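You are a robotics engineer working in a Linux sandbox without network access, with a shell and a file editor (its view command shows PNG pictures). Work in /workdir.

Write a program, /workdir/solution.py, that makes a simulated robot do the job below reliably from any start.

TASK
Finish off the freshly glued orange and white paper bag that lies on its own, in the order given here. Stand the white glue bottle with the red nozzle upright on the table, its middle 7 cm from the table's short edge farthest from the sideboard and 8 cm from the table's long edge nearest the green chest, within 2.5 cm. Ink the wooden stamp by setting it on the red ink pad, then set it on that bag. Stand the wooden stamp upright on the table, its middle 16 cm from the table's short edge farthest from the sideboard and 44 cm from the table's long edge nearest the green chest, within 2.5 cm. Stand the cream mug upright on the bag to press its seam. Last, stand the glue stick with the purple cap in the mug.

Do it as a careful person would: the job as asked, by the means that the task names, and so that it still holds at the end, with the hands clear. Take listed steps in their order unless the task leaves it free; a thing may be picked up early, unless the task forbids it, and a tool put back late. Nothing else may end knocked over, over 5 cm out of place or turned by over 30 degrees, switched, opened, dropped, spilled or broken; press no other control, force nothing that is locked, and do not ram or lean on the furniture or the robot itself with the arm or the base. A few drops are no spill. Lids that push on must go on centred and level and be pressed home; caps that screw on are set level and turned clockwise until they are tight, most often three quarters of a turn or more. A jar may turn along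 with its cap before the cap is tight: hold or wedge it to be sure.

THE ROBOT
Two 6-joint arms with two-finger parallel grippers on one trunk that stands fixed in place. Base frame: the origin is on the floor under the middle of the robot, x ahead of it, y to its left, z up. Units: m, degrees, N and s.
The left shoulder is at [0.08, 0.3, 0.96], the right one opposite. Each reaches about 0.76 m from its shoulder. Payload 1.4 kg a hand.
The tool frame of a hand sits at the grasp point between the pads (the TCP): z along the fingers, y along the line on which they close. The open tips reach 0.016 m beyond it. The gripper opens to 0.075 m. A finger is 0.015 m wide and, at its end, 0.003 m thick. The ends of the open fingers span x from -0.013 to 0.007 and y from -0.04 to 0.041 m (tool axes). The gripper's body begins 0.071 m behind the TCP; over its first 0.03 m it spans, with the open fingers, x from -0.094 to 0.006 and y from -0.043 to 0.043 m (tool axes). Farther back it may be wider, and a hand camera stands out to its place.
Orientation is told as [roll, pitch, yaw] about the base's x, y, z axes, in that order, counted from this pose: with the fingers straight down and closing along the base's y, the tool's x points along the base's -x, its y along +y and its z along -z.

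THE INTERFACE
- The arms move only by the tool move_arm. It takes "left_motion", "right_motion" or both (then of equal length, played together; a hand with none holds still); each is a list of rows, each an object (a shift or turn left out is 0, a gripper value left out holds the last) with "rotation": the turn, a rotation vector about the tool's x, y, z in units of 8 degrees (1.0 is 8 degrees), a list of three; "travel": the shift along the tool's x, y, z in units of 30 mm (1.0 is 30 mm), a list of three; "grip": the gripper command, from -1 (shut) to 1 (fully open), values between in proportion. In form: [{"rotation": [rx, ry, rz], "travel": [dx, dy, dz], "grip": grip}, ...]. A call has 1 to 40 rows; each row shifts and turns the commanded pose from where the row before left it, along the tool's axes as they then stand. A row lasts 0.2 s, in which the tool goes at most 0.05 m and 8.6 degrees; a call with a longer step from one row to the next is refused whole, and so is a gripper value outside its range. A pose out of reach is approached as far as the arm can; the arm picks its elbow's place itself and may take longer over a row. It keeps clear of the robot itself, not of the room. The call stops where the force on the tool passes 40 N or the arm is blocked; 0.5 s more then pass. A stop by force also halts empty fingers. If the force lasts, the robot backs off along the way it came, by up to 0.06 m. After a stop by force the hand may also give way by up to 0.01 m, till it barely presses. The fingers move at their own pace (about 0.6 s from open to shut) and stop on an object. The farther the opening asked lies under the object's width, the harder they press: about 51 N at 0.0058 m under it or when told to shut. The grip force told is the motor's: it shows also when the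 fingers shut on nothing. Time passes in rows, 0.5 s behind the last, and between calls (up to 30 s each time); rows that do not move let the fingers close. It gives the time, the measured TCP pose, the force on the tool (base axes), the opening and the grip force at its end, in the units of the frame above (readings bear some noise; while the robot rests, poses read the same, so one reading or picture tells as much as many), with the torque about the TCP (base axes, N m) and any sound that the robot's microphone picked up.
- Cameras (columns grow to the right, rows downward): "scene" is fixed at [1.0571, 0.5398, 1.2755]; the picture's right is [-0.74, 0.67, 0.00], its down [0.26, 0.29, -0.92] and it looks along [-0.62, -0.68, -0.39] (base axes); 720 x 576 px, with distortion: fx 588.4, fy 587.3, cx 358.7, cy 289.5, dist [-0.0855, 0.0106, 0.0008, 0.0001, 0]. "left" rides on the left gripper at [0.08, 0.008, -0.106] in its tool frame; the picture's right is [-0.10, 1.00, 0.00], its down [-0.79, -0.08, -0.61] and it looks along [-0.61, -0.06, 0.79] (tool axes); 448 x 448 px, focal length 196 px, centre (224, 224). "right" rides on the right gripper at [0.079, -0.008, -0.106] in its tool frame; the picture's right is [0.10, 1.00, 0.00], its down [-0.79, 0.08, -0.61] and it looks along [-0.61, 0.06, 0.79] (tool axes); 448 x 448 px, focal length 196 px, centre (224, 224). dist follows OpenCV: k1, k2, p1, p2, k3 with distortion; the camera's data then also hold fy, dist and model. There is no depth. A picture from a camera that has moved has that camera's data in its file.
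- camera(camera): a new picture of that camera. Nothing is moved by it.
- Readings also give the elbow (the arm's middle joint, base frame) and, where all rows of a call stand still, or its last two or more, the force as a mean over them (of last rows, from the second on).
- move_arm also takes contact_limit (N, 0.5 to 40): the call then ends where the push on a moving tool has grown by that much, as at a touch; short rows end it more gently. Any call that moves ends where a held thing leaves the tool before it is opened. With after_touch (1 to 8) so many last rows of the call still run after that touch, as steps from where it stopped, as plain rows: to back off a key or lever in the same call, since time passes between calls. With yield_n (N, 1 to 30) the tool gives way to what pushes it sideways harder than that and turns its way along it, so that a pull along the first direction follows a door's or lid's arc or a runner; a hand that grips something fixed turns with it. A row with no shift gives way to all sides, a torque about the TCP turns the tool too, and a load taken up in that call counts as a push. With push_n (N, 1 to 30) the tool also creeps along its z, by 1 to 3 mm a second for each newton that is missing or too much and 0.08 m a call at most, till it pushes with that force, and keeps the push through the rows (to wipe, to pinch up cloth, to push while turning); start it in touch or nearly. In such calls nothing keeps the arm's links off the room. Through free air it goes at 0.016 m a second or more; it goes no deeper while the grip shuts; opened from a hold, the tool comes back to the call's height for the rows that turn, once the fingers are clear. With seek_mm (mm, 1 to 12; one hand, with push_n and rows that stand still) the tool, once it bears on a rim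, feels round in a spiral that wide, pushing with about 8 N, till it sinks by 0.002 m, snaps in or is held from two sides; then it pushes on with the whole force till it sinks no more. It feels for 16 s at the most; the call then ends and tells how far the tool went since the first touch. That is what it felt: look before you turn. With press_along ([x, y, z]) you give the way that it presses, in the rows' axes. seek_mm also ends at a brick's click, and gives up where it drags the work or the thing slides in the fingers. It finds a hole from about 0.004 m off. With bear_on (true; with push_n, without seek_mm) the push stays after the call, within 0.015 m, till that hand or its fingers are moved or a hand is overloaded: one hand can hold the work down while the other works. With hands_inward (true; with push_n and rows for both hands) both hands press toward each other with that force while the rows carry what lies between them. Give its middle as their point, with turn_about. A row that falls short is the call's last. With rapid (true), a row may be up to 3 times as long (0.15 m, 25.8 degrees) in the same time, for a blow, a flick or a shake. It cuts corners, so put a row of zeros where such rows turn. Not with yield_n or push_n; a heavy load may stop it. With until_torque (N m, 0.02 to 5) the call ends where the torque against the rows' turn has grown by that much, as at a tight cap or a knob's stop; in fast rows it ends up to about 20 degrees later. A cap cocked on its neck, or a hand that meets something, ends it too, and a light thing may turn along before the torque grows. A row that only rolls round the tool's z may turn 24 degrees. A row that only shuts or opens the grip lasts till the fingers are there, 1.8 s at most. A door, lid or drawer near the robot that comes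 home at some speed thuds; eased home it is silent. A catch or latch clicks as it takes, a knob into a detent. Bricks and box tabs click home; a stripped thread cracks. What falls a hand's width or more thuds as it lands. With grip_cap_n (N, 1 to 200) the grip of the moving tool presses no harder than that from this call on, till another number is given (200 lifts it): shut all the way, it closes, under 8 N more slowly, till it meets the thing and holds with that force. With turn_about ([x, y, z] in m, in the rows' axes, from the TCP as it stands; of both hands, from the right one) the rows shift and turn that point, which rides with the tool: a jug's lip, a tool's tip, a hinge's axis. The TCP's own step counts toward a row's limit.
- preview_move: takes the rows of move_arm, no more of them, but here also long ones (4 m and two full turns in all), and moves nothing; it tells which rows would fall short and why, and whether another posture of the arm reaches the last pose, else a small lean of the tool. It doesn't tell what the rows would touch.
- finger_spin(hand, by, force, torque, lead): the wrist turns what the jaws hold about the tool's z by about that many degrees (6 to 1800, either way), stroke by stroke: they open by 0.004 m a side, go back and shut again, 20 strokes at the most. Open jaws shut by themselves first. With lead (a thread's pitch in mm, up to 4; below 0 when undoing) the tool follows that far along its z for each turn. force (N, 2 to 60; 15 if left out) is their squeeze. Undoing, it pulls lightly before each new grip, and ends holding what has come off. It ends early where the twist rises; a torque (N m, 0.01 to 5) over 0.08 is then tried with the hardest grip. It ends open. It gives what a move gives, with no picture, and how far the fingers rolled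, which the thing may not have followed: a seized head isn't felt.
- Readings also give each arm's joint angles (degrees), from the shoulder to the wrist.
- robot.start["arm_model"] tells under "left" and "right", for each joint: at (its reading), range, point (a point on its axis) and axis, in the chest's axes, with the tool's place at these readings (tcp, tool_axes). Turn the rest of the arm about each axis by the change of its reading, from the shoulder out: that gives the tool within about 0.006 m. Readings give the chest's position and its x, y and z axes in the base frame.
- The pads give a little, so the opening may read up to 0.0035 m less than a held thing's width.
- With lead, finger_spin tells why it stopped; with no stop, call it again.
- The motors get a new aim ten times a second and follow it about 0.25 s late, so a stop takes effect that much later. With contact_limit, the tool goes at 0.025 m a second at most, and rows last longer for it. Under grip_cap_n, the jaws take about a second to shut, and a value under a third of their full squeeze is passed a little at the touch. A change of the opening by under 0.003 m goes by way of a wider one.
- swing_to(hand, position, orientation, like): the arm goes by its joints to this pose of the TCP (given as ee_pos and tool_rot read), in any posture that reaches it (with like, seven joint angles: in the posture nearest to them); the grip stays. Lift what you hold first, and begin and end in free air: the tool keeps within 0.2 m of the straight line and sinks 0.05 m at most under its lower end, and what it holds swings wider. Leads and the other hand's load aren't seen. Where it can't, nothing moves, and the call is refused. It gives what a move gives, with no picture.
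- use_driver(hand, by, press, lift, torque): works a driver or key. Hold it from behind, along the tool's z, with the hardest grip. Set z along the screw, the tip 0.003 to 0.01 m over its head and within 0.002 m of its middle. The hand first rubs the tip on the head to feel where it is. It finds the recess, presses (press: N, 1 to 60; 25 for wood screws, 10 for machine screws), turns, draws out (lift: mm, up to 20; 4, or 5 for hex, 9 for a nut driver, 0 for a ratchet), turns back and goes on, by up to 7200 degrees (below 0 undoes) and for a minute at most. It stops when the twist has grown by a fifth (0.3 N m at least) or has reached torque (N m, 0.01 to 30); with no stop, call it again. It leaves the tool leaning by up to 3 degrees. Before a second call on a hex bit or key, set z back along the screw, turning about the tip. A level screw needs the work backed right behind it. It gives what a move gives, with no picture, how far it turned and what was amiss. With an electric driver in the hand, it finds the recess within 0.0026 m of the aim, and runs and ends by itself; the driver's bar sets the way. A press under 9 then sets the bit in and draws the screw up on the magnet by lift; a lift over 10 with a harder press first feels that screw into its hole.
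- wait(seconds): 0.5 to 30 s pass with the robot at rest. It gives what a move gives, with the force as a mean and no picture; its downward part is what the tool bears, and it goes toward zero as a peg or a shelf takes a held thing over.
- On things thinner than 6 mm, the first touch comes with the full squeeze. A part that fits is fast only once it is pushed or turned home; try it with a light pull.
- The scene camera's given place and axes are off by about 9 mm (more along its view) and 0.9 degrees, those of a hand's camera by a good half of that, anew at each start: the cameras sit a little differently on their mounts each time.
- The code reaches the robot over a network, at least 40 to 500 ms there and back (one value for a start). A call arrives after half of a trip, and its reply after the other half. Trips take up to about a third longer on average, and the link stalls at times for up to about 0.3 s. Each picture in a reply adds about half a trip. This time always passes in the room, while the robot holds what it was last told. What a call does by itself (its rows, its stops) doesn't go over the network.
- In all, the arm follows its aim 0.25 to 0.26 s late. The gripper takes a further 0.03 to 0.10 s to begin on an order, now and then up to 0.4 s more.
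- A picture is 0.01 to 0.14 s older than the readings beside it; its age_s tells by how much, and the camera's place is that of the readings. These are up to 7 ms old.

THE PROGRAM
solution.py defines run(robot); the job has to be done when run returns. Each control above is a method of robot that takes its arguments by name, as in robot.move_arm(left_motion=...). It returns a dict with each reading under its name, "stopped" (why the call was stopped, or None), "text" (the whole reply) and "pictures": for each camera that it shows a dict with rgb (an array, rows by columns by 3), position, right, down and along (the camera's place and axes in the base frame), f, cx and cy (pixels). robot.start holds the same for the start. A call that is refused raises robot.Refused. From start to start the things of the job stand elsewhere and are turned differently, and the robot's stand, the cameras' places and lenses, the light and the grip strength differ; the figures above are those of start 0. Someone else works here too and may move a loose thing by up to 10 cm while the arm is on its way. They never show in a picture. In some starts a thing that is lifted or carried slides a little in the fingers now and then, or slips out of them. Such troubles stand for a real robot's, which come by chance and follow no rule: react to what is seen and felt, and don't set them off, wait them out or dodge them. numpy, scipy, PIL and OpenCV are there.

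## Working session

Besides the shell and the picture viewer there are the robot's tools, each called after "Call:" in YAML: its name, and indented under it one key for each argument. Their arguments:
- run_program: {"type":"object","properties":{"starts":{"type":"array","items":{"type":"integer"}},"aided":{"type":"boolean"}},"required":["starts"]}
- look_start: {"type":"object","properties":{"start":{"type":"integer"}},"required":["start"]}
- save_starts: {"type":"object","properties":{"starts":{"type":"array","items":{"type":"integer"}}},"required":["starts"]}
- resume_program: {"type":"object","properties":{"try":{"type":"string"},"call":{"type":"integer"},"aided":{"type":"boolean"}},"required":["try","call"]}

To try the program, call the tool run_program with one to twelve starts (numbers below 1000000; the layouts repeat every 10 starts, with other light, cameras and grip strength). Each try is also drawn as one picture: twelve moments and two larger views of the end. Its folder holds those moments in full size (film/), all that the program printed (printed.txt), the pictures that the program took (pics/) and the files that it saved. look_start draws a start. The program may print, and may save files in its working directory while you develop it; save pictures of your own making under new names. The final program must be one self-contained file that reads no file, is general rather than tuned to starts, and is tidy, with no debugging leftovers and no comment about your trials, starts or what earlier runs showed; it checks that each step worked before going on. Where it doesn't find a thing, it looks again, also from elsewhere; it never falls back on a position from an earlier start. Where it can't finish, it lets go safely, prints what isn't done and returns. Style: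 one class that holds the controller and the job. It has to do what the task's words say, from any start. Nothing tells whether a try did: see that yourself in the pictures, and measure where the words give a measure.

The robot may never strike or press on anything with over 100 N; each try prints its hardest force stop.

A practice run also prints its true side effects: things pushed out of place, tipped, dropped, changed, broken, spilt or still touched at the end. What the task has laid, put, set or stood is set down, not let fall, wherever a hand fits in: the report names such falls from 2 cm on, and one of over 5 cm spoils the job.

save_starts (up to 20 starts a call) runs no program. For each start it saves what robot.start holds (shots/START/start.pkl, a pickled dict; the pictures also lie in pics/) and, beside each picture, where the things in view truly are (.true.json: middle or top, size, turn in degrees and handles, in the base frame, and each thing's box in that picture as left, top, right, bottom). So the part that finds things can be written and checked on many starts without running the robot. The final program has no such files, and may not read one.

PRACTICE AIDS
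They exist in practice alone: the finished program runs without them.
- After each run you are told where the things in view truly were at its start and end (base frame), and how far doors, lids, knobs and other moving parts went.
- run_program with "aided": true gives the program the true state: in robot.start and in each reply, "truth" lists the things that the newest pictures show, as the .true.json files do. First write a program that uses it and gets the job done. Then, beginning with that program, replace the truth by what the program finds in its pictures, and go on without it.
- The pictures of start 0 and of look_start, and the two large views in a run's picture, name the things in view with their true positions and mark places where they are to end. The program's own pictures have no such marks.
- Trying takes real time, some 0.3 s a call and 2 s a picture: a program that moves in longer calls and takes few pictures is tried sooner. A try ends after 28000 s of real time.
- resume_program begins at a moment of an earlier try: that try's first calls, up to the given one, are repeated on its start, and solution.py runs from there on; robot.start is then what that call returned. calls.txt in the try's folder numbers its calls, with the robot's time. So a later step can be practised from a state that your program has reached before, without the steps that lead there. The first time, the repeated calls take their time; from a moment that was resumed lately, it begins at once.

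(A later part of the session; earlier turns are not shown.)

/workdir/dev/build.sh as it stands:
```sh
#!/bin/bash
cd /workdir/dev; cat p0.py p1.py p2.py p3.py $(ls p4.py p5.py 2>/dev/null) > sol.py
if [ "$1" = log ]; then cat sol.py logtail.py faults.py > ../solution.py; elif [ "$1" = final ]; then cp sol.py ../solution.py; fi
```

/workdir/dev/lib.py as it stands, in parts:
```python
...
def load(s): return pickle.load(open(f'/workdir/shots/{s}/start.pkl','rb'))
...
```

```bash
cd /workdir/dev && cat > c6.py <<'EOF'
import pickle,glob,os,numpy as np
R={int(os.path.basename(f)[:-4]):pickle.load(open(f,'rb')) for f in glob.glob('/tmp/c5/*.pkl')}
def show(name,get):
    v=sorted((get(r),s,r['ran']) for s,r in R.items() if get(r) is not None)
    f=lambda e:f"{e[1]}{'*' if e[2] else ''}:{e[0]:.3g}"
    print(name.ljust(14),' '.join(map(f,v[:3])),f'| med {v[len(v)//2][0]:.3g} |',' '.join(map(f,v[-3:])))
print('* = has been run')
for c in ('scene','left','right'):
    for k in ('light','grain','sharp','burnt','r','b','cells'):
        if any(k in r[c] for r in R.values()): show(c+' '+k,lambda r:r[c].get(k))
for n in ('glue stick','glue bottle','stamp','mug','ink pad','bag'): show(n,lambda r:r['q'].get(n))
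EOF
python c6.py
```

```text
* = has been run
scene light    20009:57.7 518*:62.3 510*:63.7 | med 82.7 | 20024:114 8359*:114 7621*:125
scene grain    120*:0.384 20023:0.392 20002:0.393 | med 0.779 | 20042:1.47 20059:1.48 20029:1.49
scene sharp    214*:1.88 300*:1.88 20010:1.88 | med 2.12 | 131*:2.37 8058*:2.37 20042:2.39
scene burnt    5*:0 8*:0 9*:0 | med 0.000162 | 2*:0.0319 114*:0.0412 131*:0.043
scene r        20089:0.914 207*:0.926 20065:0.927 | med 1.01 | 20063:1.14 20012:1.18 9145*:1.37
scene b        9145*:0.835 20012:0.899 20063:0.903 | med 0.99 | 20003:1.07 20043:1.07 104*:1.11
scene cells    205*:1.46e+04 20043:2.15e+04 20049:2.22e+04 | med 3.26e+04 | 102*:7.4e+04 20044:7.88e+04 20052:8.79e+04
left light     9146*:57.3 2005*:58.3 2316*:58.3 | med 85.7 | 20047:123 6:125 106*:174
left grain     20040:0.334 120*:0.361 8352*:0.367 | med 0.712 | 20074:1.52 8011*:1.6 8058*:1.69
left sharp     305*:1.64 20022:1.66 20056:1.67 | med 2.16 | 107*:2.78 7628*:2.88 20019:2.9
left burnt     0*:0 1*:0 2*:0 | med 4.98e-06 | 214*:0.0852 20040:0.0874 106*:0.261
left r         20025:0.83 20016:0.879 20067:0.896 | med 1.01 | 20033:1.1 20069:1.1 20091:1.12
left b         20091:0.897 20035:0.905 9*:0.915 | med 0.989 | 20005:1.08 20016:1.08 20087:1.1
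left cells     15:4.75e+03 20095:6.08e+03 20040:6.1e+03 | med 1.14e+04 | 20091:2.13e+04 20031:2.14e+04 20001:2.26e+04
right light    209*:63.3 9143*:63.7 20058:63.7 | med 84.3 | 20069:112 401*:113 406*:123
right grain    20068:0.354 20030:0.362 20065:0.367 | med 0.783 | 6:1.53 20017:1.54 20087:1.57
right sharp    7623*:1.6 20097:1.63 20068:1.64 | med 2.1 | 20037:2.74 20091:2.83 1031*:3.07
right burnt    0*:0 1*:0 2*:0 | med 1.49e-05 | 20010:0.0535 20094:0.056 406*:0.0574
glue stick     20049:0.0673 20073:0.161 20024:0.179 | med 1.61 | 20035:1.8 20069:1.8 519*:1.81
glue bottle    20006:0.125 214*:0.285 20024:0.359 | med 1.38 | 209*:1.71 402*:1.72 20092:1.72
stamp          20081:0.131 201*:0.196 20024:0.546 | med 1.62 | 8073*:1.71 20075:1.71 20033:1.71
mug            214*:0.543 20024:0.567 20006:1.28 | med 1.47 | 20064:1.57 512*:1.57 7624*:1.58
ink pad        201*:0.1 20081:0.312 20024:0.676 | med 1.28 | 20045:1.32 20095:1.32 20033:1.32
bag            20024:0.303 514*:0.554 407*:0.623 | med 1.13 | 20011:1.15 8351*:1.15 7621*:1.15
```

```bash
cd /workdir/dev; python - <<'EOF'
import cv2,numpy as np
ims=[]
for s in (20024,20049,20006,20081,20073,20025):
    im=cv2.resize(cv2.imread(f'/workdir/shots/{s}/pics/000_scene.png'),(480,384),interpolation=cv2.INTER_AREA); cv2.putText(im,str(s),(4,18),0,.6,(0,255,255),2); ims.append(im)
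cv2.imwrite('a.png',np.vstack([np.hstack(ims[:3]),np.hstack(ims[3:])]))
EOF
```

```text
(no output)
```

View /workdir/dev/a.png

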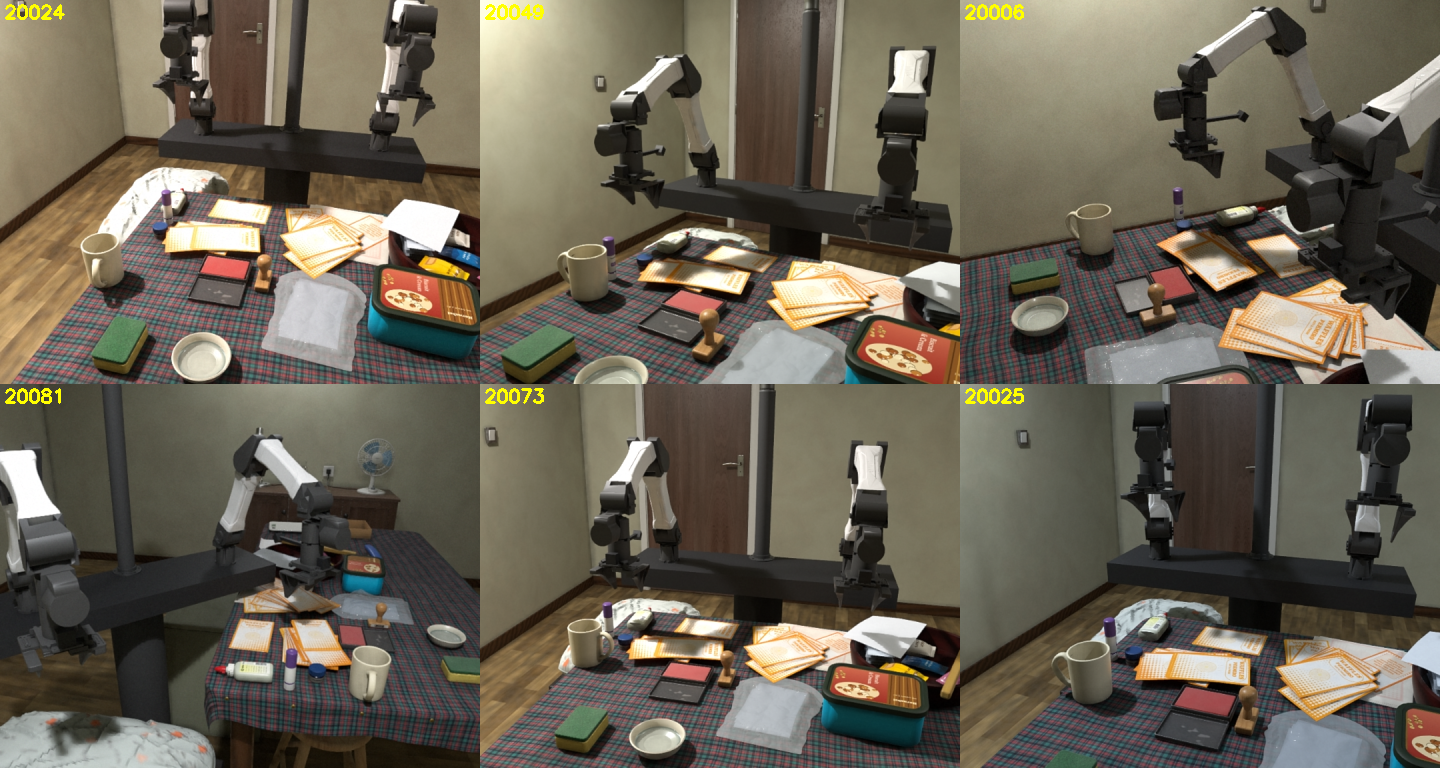

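```bash
cd /workdir && dev/build.sh log && python -c "import ast;ast.parse(open('solution.py').read())"
```

```text
(no output)
```

Call:
run_program:
  starts: [9145,20024,20049,20006,20081,20073,20025,20012]
  aided: true

```text
start 9145: the program ran to its end; ended at 318 s after 195 calls; force stops 0; side effects: none; picture: runs/028_start9145/film.png
truly, at the start (base frame, m): glue bottle middle [0.353, -0.188, 0.765], turned -87.0 degrees; rubber stamp middle [0.629, 0.111, 0.789], turned 0.0 degrees; ink pad top [0.603, 0.027, 0.764], turned -90.0 degrees; folded bag blank middle [0.329, 0.003, 0.751], its own corners [[0.298, 0.087, 0.751], [0.295, -0.062, 0.751], [0.28, -0.075, 0.751], [0.284, 0.088, 0.751]], 49% lying open; mug middle [0.639, -0.21, 0.797], turned -78.0 degrees; glue stick middle [0.503, -0.225, 0.798], turned -139.0 degrees; printed sheet middle [0.376, 0.302, 0.753], its own corners [[0.276, 0.421, 0.753], [0.25, 0.212, 0.753], [0.476, 0.184, 0.753], [0.502, 0.393, 0.753]], 100% lying open; pressed-flat bag blank middle [0.42, 0.256, 0.761], its own corners [[0.324, 0.263, 0.763], [0.455, 0.167, 0.762], [0.516, 0.25, 0.757], [0.385, 0.346, 0.758]], 100% lying open; printed sheet middle [0.375, 0.304, 0.753], its own corners [[0.276, 0.422, 0.753], [0.248, 0.214, 0.753], [0.474, 0.185, 0.752], [0.502, 0.393, 0.752]], 100% lying open; printed sheet middle [0.378, 0.301, 0.752], its own corners [[0.277, 0.419, 0.752], [0.253, 0.21, 0.752], [0.479, 0.184, 0.752], [0.503, 0.393, 0.752]], 100% lying open; printed sheet middle [0.38, 0.306, 0.752], its own corners [[0.283, 0.427, 0.752], [0.252, 0.22, 0.752], [0.477, 0.186, 0.752], [0.508, 0.393, 0.751]], 100% lying open; printed sheet middle [0.38, 0.298, 0.751], its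 own corners [[0.282, 0.418, 0.751], [0.252, 0.21, 0.751], [0.478, 0.179, 0.751], [0.508, 0.387, 0.751]], 100% lying open; printed sheet middle [0.369, 0.294, 0.75], its own corners [[0.264, 0.408, 0.75], [0.247, 0.199, 0.75], [0.474, 0.181, 0.75], [0.491, 0.39, 0.75]], 100% lying open; pressed-flat bag blank middle [0.412, 0.243, 0.761], its own corners [[0.317, 0.257, 0.762], [0.44, 0.15, 0.762], [0.507, 0.228, 0.757], [0.384, 0.335, 0.757]], 100% lying open; pressed-flat bag blank middle [0.428, 0.242, 0.763], its own corners [[0.333, 0.259, 0.764], [0.452, 0.149, 0.764], [0.522, 0.224, 0.758], [0.403, 0.335, 0.76]], 100% lying open; pressed-flat bag blank middle [0.409, 0.239, 0.76], its own corners [[0.313, 0.243, 0.761], [0.447, 0.151, 0.761], [0.505, 0.235, 0.756], [0.371, 0.328, 0.757]], 100% lying open
truly, at the end (base frame, m): glue bottle middle [0.323, -0.193, 0.799], turned -179.0 degrees; rubber stamp middle [0.683, -0.099, 0.789], turned -120.0 degrees; ink pad top [0.603, 0.028, 0.764], turned -90.0 degrees; folded bag blank middle [0.329, 0.003, 0.75], its own corners [[0.299, 0.088, 0.751], [0.295, -0.061, 0.751], [0.28, -0.075, 0.751], [0.285, 0.088, 0.751]], 49% lying open; mug middle [0.346, -0.013, 0.798], turned -57.0 degrees; glue stick middle [0.332, 0.0, 0.806], turned -139.0 degrees; plain sheet middle [0.363, 0.483, 0.808], its own corners [[0.238, 0.461, 0.797], [0.427, 0.372, 0.811], [0.489, 0.505, 0.799], [0.299, 0.594, 0.812]], 100% lying open; drink sachet middle [0.44, 0.462, 0.789], turned -94.0 degrees; drink sachet middle [0.439, 0.464, 0.781], turned -88.0 degrees; drink sachet middle [0.438, 0.462, 0.773], turned -91.0 degrees; pressed-flat bag blank middle [0.372, 0.349, 0.754], its own corners [[0.467, 0.331, 0.754], [0.348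, 0.443, 0.754], [0.277, 0.367, 0.754], [0.397, 0.256, 0.754]], 100% lying open; wooden bowl middle [0.46, 0.552, 0.781], turned -90.0 degrees; glue nozzle middle [0.323, -0.193, 0.868], turned to 0.0 degrees (shut 0.0, open 180.0); glue cap middle [0.323, -0.193, 0.849], turned -179.0 degrees; printed sheet middle [0.375, 0.304, 0.753], its own corners [[0.276, 0.422, 0.753], [0.248, 0.214, 0.753], [0.474, 0.185, 0.752], [0.502, 0.393, 0.752]], 100% lying open; printed sheet middle [0.376, 0.302, 0.753], its own corners [[0.276, 0.421, 0.753], [0.25, 0.212, 0.753], [0.476, 0.184, 0.753], [0.502, 0.393, 0.753]], 100% lying open
truly, parts that move: glue nozzle turns from 0 (shut) to 180 (open) degrees: -0 at the start, -0 to -0 on the way, 0 at the end
calls 196 real 812

start 20024: the program ran to its end; ended at 384 s after 207 calls; force stops 0; side effects: none; picture: runs/028_start20024/film.png
truly, at the start (base frame, m): glue bottle middle [0.403, -0.288, 0.765], turned -87.0 degrees; rubber stamp middle [0.675, 0.018, 0.789], turned 0.0 degrees; ink pad top [0.653, -0.073, 0.764], turned -90.0 degrees; folded bag blank middle [0.379, -0.097, 0.751], its own corners [[0.348, -0.013, 0.751], [0.345, -0.162, 0.751], [0.33, -0.175, 0.751], [0.334, -0.012, 0.751]], 49% lying open; mug middle [0.753, -0.319, 0.797], turned 19.0 degrees; glue stick middle [0.488, -0.274, 0.798], turned 10.0 degrees; plain sheet middle [0.413, 0.383, 0.808], its own corners [[0.288, 0.361, 0.797], [0.477, 0.272, 0.811], [0.539, 0.405, 0.799], [0.349, 0.494, 0.812]], 100% lying open; glue nozzle middle [0.335, -0.292, 0.765], turned to -0.0 degrees (shut 0.0, open 180.0); glue cap middle [0.354, -0.29, 0.765], turned -87.0 degrees; pressed-flat bag blank middle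 [0.422, 0.249, 0.754], its own corners [[0.517, 0.231, 0.754], [0.398, 0.342, 0.754], [0.328, 0.267, 0.754], [0.447, 0.156, 0.754]], 100% lying open; drink sachet middle [0.491, 0.364, 0.798], turned -91.0 degrees; drink sachet middle [0.49, 0.362, 0.789], turned -94.0 degrees; drink sachet middle [0.489, 0.364, 0.781], turned -88.0 degrees; printed sheet middle [0.425, 0.203, 0.753], its own corners [[0.326, 0.322, 0.753], [0.298, 0.114, 0.753], [0.524, 0.084, 0.752], [0.552, 0.293, 0.752]], 100% lying open; printed sheet middle [0.426, 0.202, 0.753], its own corners [[0.326, 0.321, 0.753], [0.3, 0.112, 0.753], [0.526, 0.084, 0.753], [0.552, 0.293, 0.753]], 100% lying open; printed sheet middle [0.43, 0.206, 0.752], its own corners [[0.333, 0.327, 0.752], [0.302, 0.119, 0.752], [0.527, 0.086, 0.752], [0.558, 0.293, 0.751]], 100% lying open
truly, at the end (base frame, m): glue bottle middle [0.374, -0.291, 0.799], turned 12.0 degrees; rubber stamp middle [0.729, -0.198, 0.789], turned 77.0 degrees; ink pad top [0.653, -0.073, 0.764], turned -90.0 degrees; folded bag blank middle [0.378, -0.097, 0.75], its own corners [[0.348, -0.013, 0.751], [0.345, -0.162, 0.751], [0.329, -0.175, 0.751], [0.334, -0.013, 0.751]], 49% lying open; mug middle [0.374, -0.077, 0.798], turned 119.0 degrees; glue stick middle [0.381, -0.091, 0.806], turned 26.0 degrees; glue nozzle middle [0.374, -0.291, 0.868], turned to 0.0 degrees (shut 0.0, open 180.0); glue cap middle [0.374, -0.291, 0.849], turned 12.0 degrees; plain sheet middle [0.413, 0.383, 0.808], its own corners [[0.288, 0.361, 0.797], [0.477, 0.272, 0.811], [0.539, 0.405, 0.799], [0.349, 0.494, 0.812]], 100% lying open; cracker pack middle [0.428, 0.455, 0.777], turned -15.0 degrees; wafer pack middle [0.502, 0.47, 0.77], turned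 -25.0 degrees; drink sachet middle [0.491, 0.364, 0.798], turned -91.0 degrees; drink sachet middle [0.49, 0.362, 0.789], turned -94.0 degrees; wooden bowl middle [0.51, 0.452, 0.781], turned -90.0 degrees; drink sachet middle [0.489, 0.364, 0.781], turned -88.0 degrees; wooden stick middle [0.562, 0.529, 0.82], turned -22.0 degrees
truly, parts that move: glue nozzle turns from 0 (shut) to 180 (open) degrees: -0 at the start, -0 to -0 on the way, 0 at the end
calls 208 real 971

start 20049: the program ran to its end; ended at 324 s after 196 calls; force stops 0; side effects: none; picture: runs/028_start20049/film.png
truly, at the start (base frame, m): glue bottle middle [0.353, -0.238, 0.765], turned -87.0 degrees; rubber stamp middle [0.706, 0.068, 0.789], turned 0.0 degrees; ink pad top [0.603, -0.023, 0.764], turned -90.0 degrees; folded bag blank middle [0.329, -0.047, 0.751], its own corners [[0.298, 0.037, 0.751], [0.295, -0.112, 0.751], [0.28, -0.125, 0.751], [0.284, 0.038, 0.751]], 49% lying open; mug middle [0.661, -0.263, 0.797], turned -80.0 degrees; glue stick middle [0.581, -0.257, 0.798], turned -176.0 degrees; pressed-flat bag blank middle [0.372, 0.299, 0.754], its own corners [[0.467, 0.281, 0.754], [0.348, 0.393, 0.754], [0.277, 0.317, 0.754], [0.397, 0.206, 0.754]], 100% lying open; printed sheet middle [0.38, 0.256, 0.752], its own corners [[0.283, 0.377, 0.752], [0.252, 0.17, 0.752], [0.477, 0.136, 0.752], [0.508, 0.343, 0.751]], 100% lying open; printed sheet middle [0.376, 0.252, 0.753], its own corners [[0.276, 0.371, 0.753], [0.25, 0.162, 0.753], [0.476, 0.134, 0.753], [0.502, 0.343, 0.753]], 100% lying open; printed sheet middle [0.375, 0.254, 0.753], its own corners [[0.276, 0.372, 0.753], [0.248, 0.164, 0.753], [0.474, 0.135, 0.752],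 [0.502, 0.343, 0.752]], 100% lying open; printed sheet middle [0.378, 0.251, 0.752], its own corners [[0.277, 0.369, 0.752], [0.253, 0.16, 0.752], [0.479, 0.134, 0.752], [0.503, 0.343, 0.752]], 100% lying open; printed sheet middle [0.38, 0.248, 0.751], its own corners [[0.282, 0.368, 0.751], [0.252, 0.16, 0.751], [0.478, 0.129, 0.751], [0.508, 0.337, 0.751]], 100% lying open; drink sachet middle [0.441, 0.414, 0.798], turned -91.0 degrees; printed sheet middle [0.369, 0.244, 0.75], its own corners [[0.264, 0.358, 0.75], [0.247, 0.149, 0.75], [0.474, 0.131, 0.75], [0.491, 0.34, 0.75]], 100% lying open; drink sachet middle [0.44, 0.412, 0.789], turned -94.0 degrees; plain sheet middle [0.363, 0.433, 0.808], its own corners [[0.238, 0.411, 0.797], [0.427, 0.322, 0.811], [0.489, 0.455, 0.799], [0.299, 0.544, 0.812]], 100% lying open
truly, at the end (base frame, m): glue bottle middle [0.318, -0.243, 0.799], turned 179.0 degrees; rubber stamp middle [0.677, -0.153, 0.789], turned 0.0 degrees; ink pad top [0.603, -0.022, 0.764], turned -90.0 degrees; folded bag blank middle [0.345, -0.053, 0.75], its own corners [[0.306, 0.028, 0.751], [0.318, -0.121, 0.751], [0.304, -0.136, 0.751], [0.293, 0.027, 0.751]], 50% lying open; mug middle [0.356, -0.069, 0.798], turned -60.0 degrees; glue stick middle [0.347, -0.057, 0.806], turned -98.0 degrees; plain sheet middle [0.363, 0.433, 0.808], its own corners [[0.238, 0.411, 0.797], [0.427, 0.322, 0.811], [0.489, 0.455, 0.799], [0.299, 0.544, 0.812]], 100% lying open; drink sachet middle [0.441, 0.414, 0.798], turned -91.0 degrees; drink sachet middle [0.44, 0.412, 0.789], turned -94.0 degrees; glue nozzle middle [0.317, -0.243, 0.868], turned to 0.0 degrees (shut 0.0, open 180.0); drink sachet middle [0.439, 0.414, 0.781], turned -88.0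 degrees; drink sachet middle [0.438, 0.412, 0.773], turned -91.0 degrees; glue cap middle [0.318, -0.243, 0.849], turned 179.0 degrees; wooden bowl middle [0.46, 0.502, 0.781], turned -90.0 degrees; drink sachet middle [0.437, 0.414, 0.764], turned -94.0 degrees; pressed-flat bag blank middle [0.372, 0.299, 0.754], its own corners [[0.467, 0.281, 0.754], [0.348, 0.393, 0.754], [0.277, 0.317, 0.754], [0.397, 0.206, 0.754]], 100% lying open
truly, parts that move: glue nozzle turns from 0 (shut) to 180 (open) degrees: -0 at the start, -0 to -0 on the way, 0 at the end
calls 197 real 847

start 20006: the program ran to its end; ended at 333 s after 182 calls; force stops 0; side effects: none; picture: runs/028_start20006/film.png
truly, at the start (base frame, m): glue bottle middle [0.353, -0.238, 0.765], turned -87.0 degrees; rubber stamp middle [0.66, 0.063, 0.789], turned 0.0 degrees; ink pad top [0.603, -0.023, 0.764], turned -90.0 degrees; folded bag blank middle [0.329, -0.047, 0.751], its own corners [[0.298, 0.037, 0.751], [0.295, -0.112, 0.751], [0.28, -0.125, 0.751], [0.284, 0.038, 0.751]], 49% lying open; mug middle [0.726, -0.254, 0.797], turned -40.0 degrees; glue stick middle [0.496, -0.281, 0.798], turned -143.0 degrees; pressed-flat bag blank middle [0.372, 0.299, 0.754], its own corners [[0.467, 0.281, 0.754], [0.348, 0.393, 0.754], [0.277, 0.317, 0.754], [0.397, 0.206, 0.754]], 100% lying open; printed sheet middle [0.38, 0.256, 0.752], its own corners [[0.283, 0.377, 0.752], [0.252, 0.17, 0.752], [0.477, 0.136, 0.752], [0.508, 0.343, 0.751]], 100% lying open; printed sheet middle [0.376, 0.252, 0.753], its own corners [[0.276, 0.371, 0.753], [0.25, 0.162, 0.753], [0.476, 0.134, 0.753], [0.502, 0.343, 0.753]], 100% lying open; printed sheet middle [0.375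, 0.254, 0.753], its own corners [[0.276, 0.372, 0.753], [0.248, 0.164, 0.753], [0.474, 0.135, 0.752], [0.502, 0.343, 0.752]], 100% lying open; printed sheet middle [0.378, 0.251, 0.752], its own corners [[0.277, 0.369, 0.752], [0.253, 0.16, 0.752], [0.479, 0.134, 0.752], [0.503, 0.343, 0.752]], 100% lying open; printed sheet middle [0.38, 0.248, 0.751], its own corners [[0.282, 0.368, 0.751], [0.252, 0.16, 0.751], [0.478, 0.129, 0.751], [0.508, 0.337, 0.751]], 100% lying open; drink sachet middle [0.441, 0.414, 0.798], turned -91.0 degrees; printed sheet middle [0.369, 0.244, 0.75], its own corners [[0.264, 0.358, 0.75], [0.247, 0.149, 0.75], [0.474, 0.131, 0.75], [0.491, 0.34, 0.75]], 100% lying open; plain sheet middle [0.363, 0.433, 0.808], its own corners [[0.238, 0.411, 0.797], [0.427, 0.322, 0.811], [0.489, 0.455, 0.799], [0.299, 0.544, 0.812]], 100% lying open; pressed-flat bag blank middle [0.42, 0.206, 0.761], its own corners [[0.324, 0.213, 0.763], [0.455, 0.117, 0.762], [0.516, 0.2, 0.757], [0.385, 0.296, 0.758]], 100% lying open
truly, at the end (base frame, m): glue bottle middle [0.318, -0.241, 0.799], turned 178.0 degrees; rubber stamp middle [0.68, -0.153, 0.789], turned -60.0 degrees; ink pad top [0.603, -0.022, 0.764], turned -90.0 degrees; folded bag blank middle [0.333, -0.048, 0.75], its own corners [[0.303, 0.037, 0.751], [0.299, -0.112, 0.751], [0.284, -0.126, 0.751], [0.289, 0.037, 0.751]], 51% lying open; mug middle [0.351, -0.029, 0.798], turned 52.0 degrees; glue stick middle [0.34, -0.045, 0.806], turned -112.0 degrees; plain sheet middle [0.363, 0.433, 0.808], its own corners [[0.238, 0.411, 0.797], [0.427, 0.322, 0.811], [0.489, 0.455, 0.799], [0.299, 0.544, 0.812]], 100% lying open; glue nozzle middle [0.318, -0.241, 0.868], turned to 0.0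 degrees (shut 0.0, open 180.0); glue cap middle [0.318, -0.241, 0.849], turned 178.0 degrees; wooden bowl middle [0.46, 0.502, 0.781], turned -90.0 degrees; pressed-flat bag blank middle [0.372, 0.299, 0.754], its own corners [[0.467, 0.281, 0.754], [0.348, 0.393, 0.754], [0.277, 0.317, 0.754], [0.397, 0.206, 0.754]], 100% lying open; printed sheet middle [0.375, 0.254, 0.753], its own corners [[0.276, 0.372, 0.753], [0.248, 0.164, 0.753], [0.474, 0.135, 0.752], [0.502, 0.343, 0.752]], 100% lying open; printed sheet middle [0.38, 0.256, 0.752], its own corners [[0.283, 0.377, 0.752], [0.252, 0.17, 0.752], [0.477, 0.136, 0.752], [0.508, 0.343, 0.751]], 100% lying open; printed sheet middle [0.376, 0.252, 0.753], its own corners [[0.276, 0.371, 0.753], [0.25, 0.162, 0.753], [0.476, 0.134, 0.753], [0.502, 0.343, 0.753]], 100% lying open; printed sheet middle [0.378, 0.251, 0.752], its own corners [[0.277, 0.369, 0.752], [0.253, 0.16, 0.752], [0.479, 0.134, 0.752], [0.503, 0.343, 0.752]], 100% lying open; printed sheet middle [0.38, 0.248, 0.751], its own corners [[0.282, 0.368, 0.751], [0.252, 0.16, 0.751], [0.478, 0.129, 0.751], [0.508, 0.337, 0.751]], 100% lying open
truly, parts that move: glue nozzle turns from 0 (shut) to 180 (open) degrees: -0 at the start, -0 to -0 on the way, 0 at the end
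calls 183 real 857

start 20081: the program ran to its end; ended at 351 s after 187 calls; force stops 0; side effects: none; picture: runs/028_start20081/film.png
truly, at the start (base frame, m): glue bottle middle [0.488, 0.082, 0.765], turned -42.0 degrees; rubber stamp middle [0.513, 0.534, 0.789], turned 45.0 degrees; ink pad top [0.513, 0.411, 0.764], turned -45.0 degrees; folded bag blank middle [0.337, 0.199, 0.751], its own corners [[0.255, 0.237, 0.751], [0.358, 0.13, 0.751], [0.357, 0.109, 0.751], [0.245, 0.228, 0.751]], 49% lying open; mug middle [0.691, 0.244, 0.797], turned -50.0 degrees; glue stick middle [0.568, 0.128, 0.798], turned -155.0 degrees; top bag of the finished pile middle [0.455, 0.325, 0.771], its own corners [[0.361, 0.326, 0.768], [0.497, 0.236, 0.772], [0.554, 0.321, 0.772], [0.418, 0.411, 0.767]], 100% lying open; second bag of the finished pile middle [0.458, 0.32, 0.77], its own corners [[0.365, 0.32, 0.767], [0.501, 0.231, 0.771], [0.557, 0.317, 0.771], [0.421, 0.406, 0.766]], 100% lying open; pressed-flat waffle bag middle [0.454, 0.293, 0.752], its own corners [[0.357, 0.29, 0.752], [0.498, 0.208, 0.752], [0.55, 0.296, 0.752], [0.409, 0.379, 0.752]], 100% lying open; pressed-flat waffle bag middle [0.452, 0.29, 0.751], its own corners [[0.355, 0.285, 0.751], [0.498, 0.206, 0.751], [0.548, 0.296, 0.751], [0.406, 0.375, 0.751]], 100% lying open; pressed-flat waffle bag middle [0.482, 0.288, 0.767], its own corners [[0.386, 0.284, 0.767], [0.527, 0.203, 0.767], [0.578, 0.292, 0.766], [0.437, 0.373, 0.766]], 100% lying open; pressed-flat waffle bag middle [0.48, 0.288, 0.764], its own corners [[0.383, 0.287, 0.764], [0.522, 0.201, 0.764], [0.576, 0.289, 0.764], [0.437, 0.374, 0.764]], 100% lying open; pressed-flat waffle bag middle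 [0.487, 0.293, 0.769], its own corners [[0.391, 0.286, 0.769], [0.534, 0.209, 0.769], [0.583, 0.299, 0.768], [0.439, 0.377, 0.768]], 100% lying open; pressed-flat waffle bag middle [0.473, 0.282, 0.761], its own corners [[0.377, 0.288, 0.761], [0.509, 0.192, 0.761], [0.57, 0.275, 0.76], [0.438, 0.371, 0.761]], 100% lying open; pressed-flat waffle bag middle [0.486, 0.29, 0.768], its own corners [[0.39, 0.284, 0.768], [0.533, 0.206, 0.768], [0.582, 0.296, 0.767], [0.439, 0.374, 0.767]], 100% lying open; pressed-flat waffle bag middle [0.47, 0.28, 0.759], its own corners [[0.374, 0.291, 0.759], [0.502, 0.189, 0.759], [0.566, 0.27, 0.758], [0.439, 0.371, 0.759]], 100% lying open
truly, at the end (base frame, m): glue bottle middle [0.47, 0.057, 0.799], turned 18.0 degrees; rubber stamp middle [0.655, 0.372, 0.789], turned -29.0 degrees; ink pad top [0.513, 0.411, 0.764], turned -45.0 degrees; folded bag blank middle [0.337, 0.199, 0.75], its own corners [[0.256, 0.237, 0.751], [0.359, 0.13, 0.751], [0.358, 0.109, 0.751], [0.246, 0.227, 0.751]], 48% lying open; mug middle [0.328, 0.192, 0.798], turned -129.0 degrees; glue stick middle [0.335, 0.21, 0.806], turned -174.0 degrees; pressed-flat bag blank middle [0.27, 0.471, 0.765], its own corners [[0.184, 0.426, 0.769], [0.347, 0.412, 0.765], [0.356, 0.515, 0.759], [0.193, 0.529, 0.764]], 100% lying open; top blank of the fanned pile middle [0.267, 0.443, 0.769], its own corners [[0.179, 0.426, 0.771], [0.325, 0.399, 0.769], [0.336, 0.382, 0.77], [0.176, 0.412, 0.772]], 52% lying open; pressed-flat bag blank middle [0.262, 0.442, 0.768], its own corners [[0.174, 0.402, 0.77], [0.335, 0.38, 0.768], [0.349, 0.481, 0.763], [0.188, 0.504, 0.766]], 100% lying open; pressed-flat bag blank middle [0.251, 0.451, 0.766], its own corners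 [[0.166, 0.405, 0.768], [0.328, 0.393, 0.766], [0.336, 0.496, 0.76], [0.173, 0.508, 0.763]], 100% lying open; pressed-flat bag blank middle [0.287, 0.484, 0.762], its own corners [[0.21, 0.426, 0.767], [0.373, 0.439, 0.76], [0.364, 0.542, 0.755], [0.202, 0.529, 0.761]], 100% lying open; pressed-flat bag blank middle [0.251, 0.442, 0.764], its own corners [[0.171, 0.388, 0.766], [0.334, 0.393, 0.764], [0.331, 0.496, 0.758], [0.168, 0.491, 0.762]], 100% lying open; pressed-flat bag blank middle [0.237, 0.438, 0.763], its own corners [[0.158, 0.383, 0.764], [0.321, 0.39, 0.764], [0.317, 0.492, 0.758], [0.154, 0.486, 0.76]], 100% lying open; pressed-flat bag blank middle [0.222, 0.443, 0.761], its own corners [[0.149, 0.38, 0.763], [0.31, 0.404, 0.762], [0.294, 0.506, 0.757], [0.133, 0.481, 0.758]], 100% lying open; pressed-flat bag blank middle [0.226, 0.428, 0.761], its own corners [[0.148, 0.37, 0.762], [0.311, 0.382, 0.762], [0.303, 0.485, 0.757], [0.141, 0.473, 0.757]], 100% lying open; pressed-flat bag blank middle [0.226, 0.423, 0.76], its own corners [[0.155, 0.358, 0.761], [0.315, 0.387, 0.761], [0.297, 0.488, 0.756], [0.137, 0.459, 0.757]], 100% lying open
truly, parts that move: glue nozzle turns from 0 (shut) to 180 (open) degrees: -0 at the start, -0 to -0 on the way, 0 at the end
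calls 188 real 868

start 20073: the program ran to its end; ended at 345 s after 204 calls; force stops 0; side effects: none; picture: runs/028_start20073/film.png
truly, at the start (base frame, m): glue bottle middle [0.353, -0.288, 0.765], turned -87.0 degrees; rubber stamp middle [0.6, 0.02, 0.789], turned 0.0 degrees; ink pad top [0.603, -0.073, 0.764], turned -90.0 degrees; folded bag blank middle [0.329, -0.097, 0.751], its own corners [[0.298, -0.013, 0.751], [0.295, -0.162, 0.751], [0.28, -0.175, 0.751], [0.284, -0.012, 0.751]], 49% lying open; mug middle [0.595, -0.314, 0.797], turned 85.0 degrees; glue stick middle [0.451, -0.341, 0.798], turned -92.0 degrees; plain sheet middle [0.363, 0.383, 0.808], its own corners [[0.238, 0.361, 0.797], [0.427, 0.272, 0.811], [0.489, 0.405, 0.799], [0.299, 0.494, 0.812]], 100% lying open; drink sachet middle [0.441, 0.364, 0.798], turned -91.0 degrees; drink sachet middle [0.44, 0.362, 0.789], turned -94.0 degrees; drink sachet middle [0.439, 0.364, 0.781], turned -88.0 degrees; drink sachet middle [0.438, 0.362, 0.773], turned -91.0 degrees; drink sachet middle [0.437, 0.364, 0.764], turned -94.0 degrees; pressed-flat bag blank middle [0.372, 0.249, 0.754], its own corners [[0.467, 0.231, 0.754], [0.348, 0.343, 0.754], [0.277, 0.267, 0.754], [0.397, 0.156, 0.754]], 100% lying open; glue cap middle [0.304, -0.29, 0.765], turned -87.0 degrees; jar lid middle [0.503, -0.269, 0.775], turned 59.0 degrees; glue nozzle middle [0.285, -0.292, 0.765], turned to -0.0 degrees (shut 0.0, open 180.0)
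truly, at the end (base frame, m): glue bottle middle [0.315, -0.295, 0.799], turned 17.0 degrees; rubber stamp middle [0.677, -0.201, 0.789], turned -32.0 degrees; ink pad top [0.603, -0.072, 0.764], turned -90.0 degrees; folded bag blank middle [0.33, -0.096, 0.75], its own corners [[0.299, -0.012, 0.751], [0.296, -0.161, 0.751], [0.28, -0.174, 0.751], [0.286, -0.011, 0.751]], 50% lying open; mug middle [0.321, -0.084, 0.798], turned 135.0 degrees; glue stick middle [0.334, -0.097, 0.806], turned -74.0 degrees; glue nozzle middle [0.316, -0.295, 0.868], turned to 0.0 degrees (shut 0.0, open 180.0); plain sheet middle [0.363, 0.383, 0.808], its own corners [[0.238, 0.361, 0.797], [0.427, 0.272, 0.811], [0.489, 0.405, 0.799], [0.299, 0.494, 0.812]], 100% lying open; glue cap middle [0.315, -0.295, 0.849], turned 17.0 degrees; cracker pack middle [0.378, 0.455, 0.777], turned -15.0 degrees; wafer pack middle [0.452, 0.47, 0.77], turned -25.0 degrees; drink sachet middle [0.441, 0.364, 0.798], turned -91.0 degrees; drink sachet middle [0.44, 0.362, 0.789], turned -94.0 degrees; wooden bowl middle [0.46, 0.452, 0.781], turned -90.0 degrees; wooden stick middle [0.512, 0.529, 0.82], turned -22.0 degrees; drink sachet middle [0.439, 0.364, 0.781], turned -88.0 degrees
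truly, parts that move: glue nozzle turns from 0 (shut) to 180 (open) degrees: -0 at the start, -0 to -0 on the way, 0 at the end
calls 205 real 890

start 20025: the program ran to its end; ended at 341 s after 193 calls; force stops 0; side effects: none; picture: runs/028_start20025/film.png
truly, at the start (base frame, m): glue bottle middle [0.353, -0.188, 0.765], turned -87.0 degrees; rubber stamp middle [0.629, 0.111, 0.789], turned 0.0 degrees; ink pad top [0.603, 0.027, 0.764], turned -90.0 degrees; folded bag blank middle [0.329, 0.003, 0.751], its own corners [[0.298, 0.087, 0.751], [0.295, -0.062, 0.751], [0.28, -0.075, 0.751], [0.284, 0.088, 0.751]], 49% lying open; mug middle [0.639, -0.21, 0.797], turned -78.0 degrees; glue stick middle [0.503, -0.225, 0.798], turned -139.0 degrees; glue nozzle middle [0.285, -0.192, 0.765], turned to -0.0 degrees (shut 0.0, open 180.0); glue cap middle [0.304, -0.19, 0.765], turned -87.0 degrees; printed sheet middle [0.376, 0.302, 0.753], its own corners [[0.276, 0.421, 0.753], [0.25, 0.212, 0.753], [0.476, 0.184, 0.753], [0.502, 0.393, 0.753]], 100% lying open; printed sheet middle [0.375, 0.303, 0.753], its own corners [[0.276, 0.422, 0.753], [0.248, 0.214, 0.753], [0.474, 0.184, 0.752], [0.502, 0.393, 0.752]], 100% lying open; printed sheet middle [0.369, 0.294, 0.75], its own corners [[0.264, 0.408, 0.75], [0.247, 0.199, 0.75], [0.474, 0.181, 0.75], [0.491, 0.39, 0.75]], 100% lying open; printed sheet middle [0.378, 0.301, 0.752], its own corners [[0.277, 0.419, 0.752], [0.253, 0.21, 0.752], [0.479, 0.184, 0.752], [0.503, 0.393, 0.752]], 100% lying open; printed sheet middle [0.38, 0.306, 0.752], its own corners [[0.283, 0.427, 0.752], [0.252, 0.219, 0.752], [0.477, 0.186, 0.752], [0.508, 0.393, 0.751]], 100% lying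 open; pressed-flat bag blank middle [0.372, 0.349, 0.754], its own corners [[0.467, 0.331, 0.754], [0.348, 0.442, 0.754], [0.278, 0.367, 0.754], [0.397, 0.256, 0.754]], 100% lying open; printed sheet middle [0.38, 0.298, 0.751], its own corners [[0.282, 0.418, 0.751], [0.253, 0.21, 0.751], [0.478, 0.179, 0.751], [0.508, 0.387, 0.751]], 100% lying open; plain sheet middle [0.363, 0.483, 0.808], its own corners [[0.238, 0.461, 0.797], [0.427, 0.372, 0.811], [0.489, 0.505, 0.799], [0.299, 0.594, 0.812]], 100% lying open
truly, at the end (base frame, m): glue bottle middle [0.321, -0.19, 0.799], turned -179.0 degrees; rubber stamp middle [0.679, -0.096, 0.789], turned 169.0 degrees; ink pad top [0.603, 0.027, 0.764], turned -90.0 degrees; folded bag blank middle [0.329, 0.003, 0.75], its own corners [[0.298, 0.088, 0.751], [0.296, -0.061, 0.751], [0.281, -0.075, 0.751], [0.284, 0.088, 0.751]], 49% lying open; mug middle [0.343, -0.011, 0.798], turned -58.0 degrees; glue stick middle [0.332, 0.002, 0.806], turned -94.0 degrees; plain sheet middle [0.363, 0.483, 0.808], its own corners [[0.238, 0.461, 0.797], [0.427, 0.372, 0.811], [0.489, 0.505, 0.799], [0.299, 0.594, 0.812]], 100% lying open; drink sachet middle [0.441, 0.464, 0.798], turned -91.0 degrees; drink sachet middle [0.44, 0.462, 0.789], turned -94.0 degrees; drink sachet middle [0.439, 0.464, 0.781], turned -88.0 degrees; drink sachet middle [0.438, 0.462, 0.773], turned -91.0 degrees; drink sachet middle [0.437, 0.464, 0.764], turned -94.0 degrees; pressed-flat bag blank middle [0.372, 0.349, 0.754], its own corners [[0.467, 0.331, 0.754], [0.348, 0.442, 0.754], [0.278, 0.367, 0.754], [0.397, 0.256, 0.754]], 100% lying open; wooden bowl middle [0.46, 0.552, 0.781], turned -90.0 degrees; glue nozzle middle [0.321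, -0.19, 0.868], turned to 0.0 degrees (shut 0.0, open 180.0); glue cap middle [0.321, -0.19, 0.849], turned -179.0 degrees
truly, parts that move: glue nozzle turns from 0 (shut) to 180 (open) degrees: -0 at the start, -0 to -0 on the way, 0 at the end
calls 194 real 871

start 20012: the program ran to its end; ended at 322 s after 186 calls; force stops 0; side effects: none; picture: runs/028_start20012/film.png
truly, at the start (base frame, m): glue bottle middle [0.353, -0.188, 0.765], turned -87.0 degrees; rubber stamp middle [0.642, 0.116, 0.789], turned 0.0 degrees; ink pad top [0.603, 0.027, 0.764], turned -90.0 degrees; folded bag blank middle [0.329, 0.003, 0.751], its own corners [[0.298, 0.087, 0.751], [0.295, -0.062, 0.751], [0.28, -0.075, 0.751], [0.284, 0.088, 0.751]], 49% lying open; mug middle [0.674, -0.219, 0.797], turned -1.0 degrees; glue stick middle [0.374, -0.124, 0.798], turned -112.0 degrees; printed sheet middle [0.376, 0.302, 0.753], its own corners [[0.276, 0.421, 0.753], [0.25, 0.212, 0.753], [0.476, 0.184, 0.753], [0.502, 0.393, 0.753]], 100% lying open; printed sheet middle [0.375, 0.303, 0.753], its own corners [[0.276, 0.422, 0.753], [0.248, 0.214, 0.753], [0.474, 0.184, 0.752], [0.502, 0.393, 0.752]], 100% lying open; printed sheet middle [0.369, 0.294, 0.75], its own corners [[0.264, 0.408, 0.75], [0.247, 0.199, 0.75], [0.474, 0.181, 0.75], [0.491, 0.39, 0.75]], 100% lying open; printed sheet middle [0.378, 0.301, 0.752], its own corners [[0.277, 0.419, 0.752], [0.253, 0.21, 0.752], [0.479, 0.184, 0.752], [0.503, 0.393, 0.752]], 100% lying open; printed sheet middle [0.38, 0.306, 0.752], its own corners [[0.283, 0.427, 0.752], [0.252, 0.219, 0.752], [0.477, 0.186, 0.752], [0.508, 0.393, 0.751]], 100% lying open; pressed-flat bag blank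 middle [0.372, 0.349, 0.754], its own corners [[0.467, 0.331, 0.754], [0.348, 0.442, 0.754], [0.278, 0.367, 0.754], [0.397, 0.256, 0.754]], 100% lying open; printed sheet middle [0.38, 0.298, 0.751], its own corners [[0.282, 0.418, 0.751], [0.253, 0.21, 0.751], [0.478, 0.179, 0.751], [0.508, 0.387, 0.751]], 100% lying open; plain sheet middle [0.363, 0.483, 0.808], its own corners [[0.238, 0.461, 0.797], [0.427, 0.372, 0.811], [0.489, 0.505, 0.799], [0.299, 0.594, 0.812]], 100% lying open; pressed-flat bag blank middle [0.412, 0.243, 0.761], its own corners [[0.317, 0.257, 0.762], [0.44, 0.15, 0.762], [0.507, 0.228, 0.757], [0.384, 0.335, 0.757]], 100% lying open; pressed-flat bag blank middle [0.42, 0.256, 0.761], its own corners [[0.324, 0.263, 0.763], [0.455, 0.167, 0.762], [0.516, 0.249, 0.757], [0.385, 0.346, 0.758]], 100% lying open
truly, at the end (base frame, m): glue bottle middle [0.321, -0.192, 0.799], turned 44.0 degrees; rubber stamp middle [0.678, -0.098, 0.789], turned -180.0 degrees; ink pad top [0.603, 0.027, 0.764], turned -90.0 degrees; folded bag blank middle [0.331, 0.005, 0.75], its own corners [[0.301, 0.089, 0.751], [0.297, -0.06, 0.751], [0.282, -0.073, 0.751], [0.287, 0.09, 0.751]], 51% lying open; mug middle [0.348, 0.026, 0.798], turned 55.0 degrees; glue stick middle [0.338, 0.006, 0.806], turned -95.0 degrees; plain sheet middle [0.363, 0.483, 0.808], its own corners [[0.238, 0.461, 0.797], [0.427, 0.372, 0.811], [0.489, 0.505, 0.799], [0.299, 0.594, 0.812]], 100% lying open; drink sachet middle [0.441, 0.464, 0.798], turned -91.0 degrees; drink sachet middle [0.44, 0.462, 0.789], turned -94.0 degrees; wooden bowl middle [0.46, 0.552, 0.781], turned -90.0 degrees; pressed-flat bag blank middle [0.372, 0.349, 0.754], its own corners [[0.467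, 0.331, 0.754], [0.348, 0.442, 0.754], [0.278, 0.367, 0.754], [0.397, 0.256, 0.754]], 100% lying open; glue nozzle middle [0.322, -0.192, 0.868], turned to 0.0 degrees (shut 0.0, open 180.0); printed sheet middle [0.376, 0.302, 0.753], its own corners [[0.276, 0.421, 0.753], [0.25, 0.212, 0.753], [0.476, 0.184, 0.753], [0.502, 0.393, 0.753]], 100% lying open; printed sheet middle [0.38, 0.306, 0.752], its own corners [[0.283, 0.427, 0.752], [0.252, 0.219, 0.752], [0.477, 0.186, 0.752], [0.508, 0.393, 0.751]], 100% lying open; printed sheet middle [0.378, 0.301, 0.752], its own corners [[0.277, 0.419, 0.752], [0.253, 0.21, 0.752], [0.479, 0.184, 0.752], [0.503, 0.393, 0.752]], 100% lying open; glue cap middle [0.321, -0.192, 0.849], turned 44.0 degrees
truly, parts that move: glue nozzle turns from 0 (shut) to 180 (open) degrees: -0 at the start, -0 to -0 on the way, 0 at the end
calls 187 real 869
```

```bash
cd /workdir && cat dev/build.sh && dev/build.sh final && cp solution.py dev/final_029.py && wc -l solution.py && awk 'length>120' solution.py | wc -l && grep -n "^class \|^def " solution.py && grep -n -i "truth\|open(\|pickle\|imwrite\|fault\|debug\|log" solution.py | head -20; diff dev/final_021.py solution.py
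```

```text
#!/bin/bash
cd /workdir/dev; cat p0.py p1.py p2.py p3.py $(ls p4.py p5.py 2>/dev/null) > sol.py
if [ "$1" = log ]; then cat sol.py logtail.py faults.py > ../solution.py; elif [ "$1" = final ]; then cp sol.py ../solution.py; fi
1862 solution.py
0
66:class BagFinisher:
1861:def run(robot):
72:        self.random = np.random.default_rng(0)
173:            probes.setdefault(part.colour, []).extend(inner if np.ptp(inner) > 0.09 or part is parts[0] else inner[::3])
484:        whole = cv2.morphologyEx(np.uint8(plain & checked), cv2.MORPH_CLOSE, np.ones((3, 3)))
491:        for values, sigma, weight in ((redness, 7, 1.0), (np.log(light), 3, 0.6)):
494:        paper = np.clip(5 * np.log(light / (np.median(light[cloth > 0]) if cloth.any() else 200)) - 2.75, -1, 1)
732:            level = np.log(self.balanced(view) + 6)
1039:        solid = cv2.morphologyEx(np.uint8(self.cloth), cv2.MORPH_OPEN, np.ones((9, 9)))
1091:        covered = cv2.morphologyEx(np.uint8(covered), cv2.MORPH_OPEN, np.ones((9, 9)))
1502:                points.append(max(spots, key=lambda spot: min((np.linalg.norm(spot - p) for p in points), default=0)))
30a31
> CASTS = np.exp(list(itertools.product((0, -0.18, 0.18, -0.36, 0.36), [0], (0, -0.2, 0.2))))  # gains to try for that
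497,501c498,506
<     def balance(self, views):
<         """Sets each camera's gains so that it sees the cloth in its usual hue."""
<         for camera, gains in self.gains.items():
<             plans = [self.plan_view(view) for view in views if view.camera == camera]
<             cloth = np.concatenate([plan.image[plan.cloth > 0] for plan in plans])
---
>     def balance(self, camera, views):
>         """Sets the camera's gains so that it sees the cloth in its usual hue, from those that show the most of it."""
>         def cloth_colours(gains, views):
>             self.gains[camera] = gains
>             return np.concatenate([plan.image[plan.cloth > 0] for plan in map(self.plan_view, views)])
> 
>         gains = max(CASTS, key=lambda cast: len(cloth_colours(cast, views[-2:])))
>         for _ in range(3):
>             cloth = cloth_colours(gains, views)
503c508,509
<                 gains *= CLOTH_HUE * cloth[:, 1].mean() / cloth.mean(0)
---
>                 gains = gains * CLOTH_HUE * cloth[:, 1].mean() / cloth.mean(0)
>         self.gains[camera] = gains
702,703c708
<         for _ in range(2):
<             self.balance(views + self.scenes)
---
>         self.balance("scene", self.scenes)
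705c710,712
<             self.calibrate_mount(arm, [view for view in views if view.arm is arm])
---
>             own = [view for view in views if view.arm is arm]
>             self.balance(arm.hand, own)
>             self.calibrate_mount(arm, own)
```

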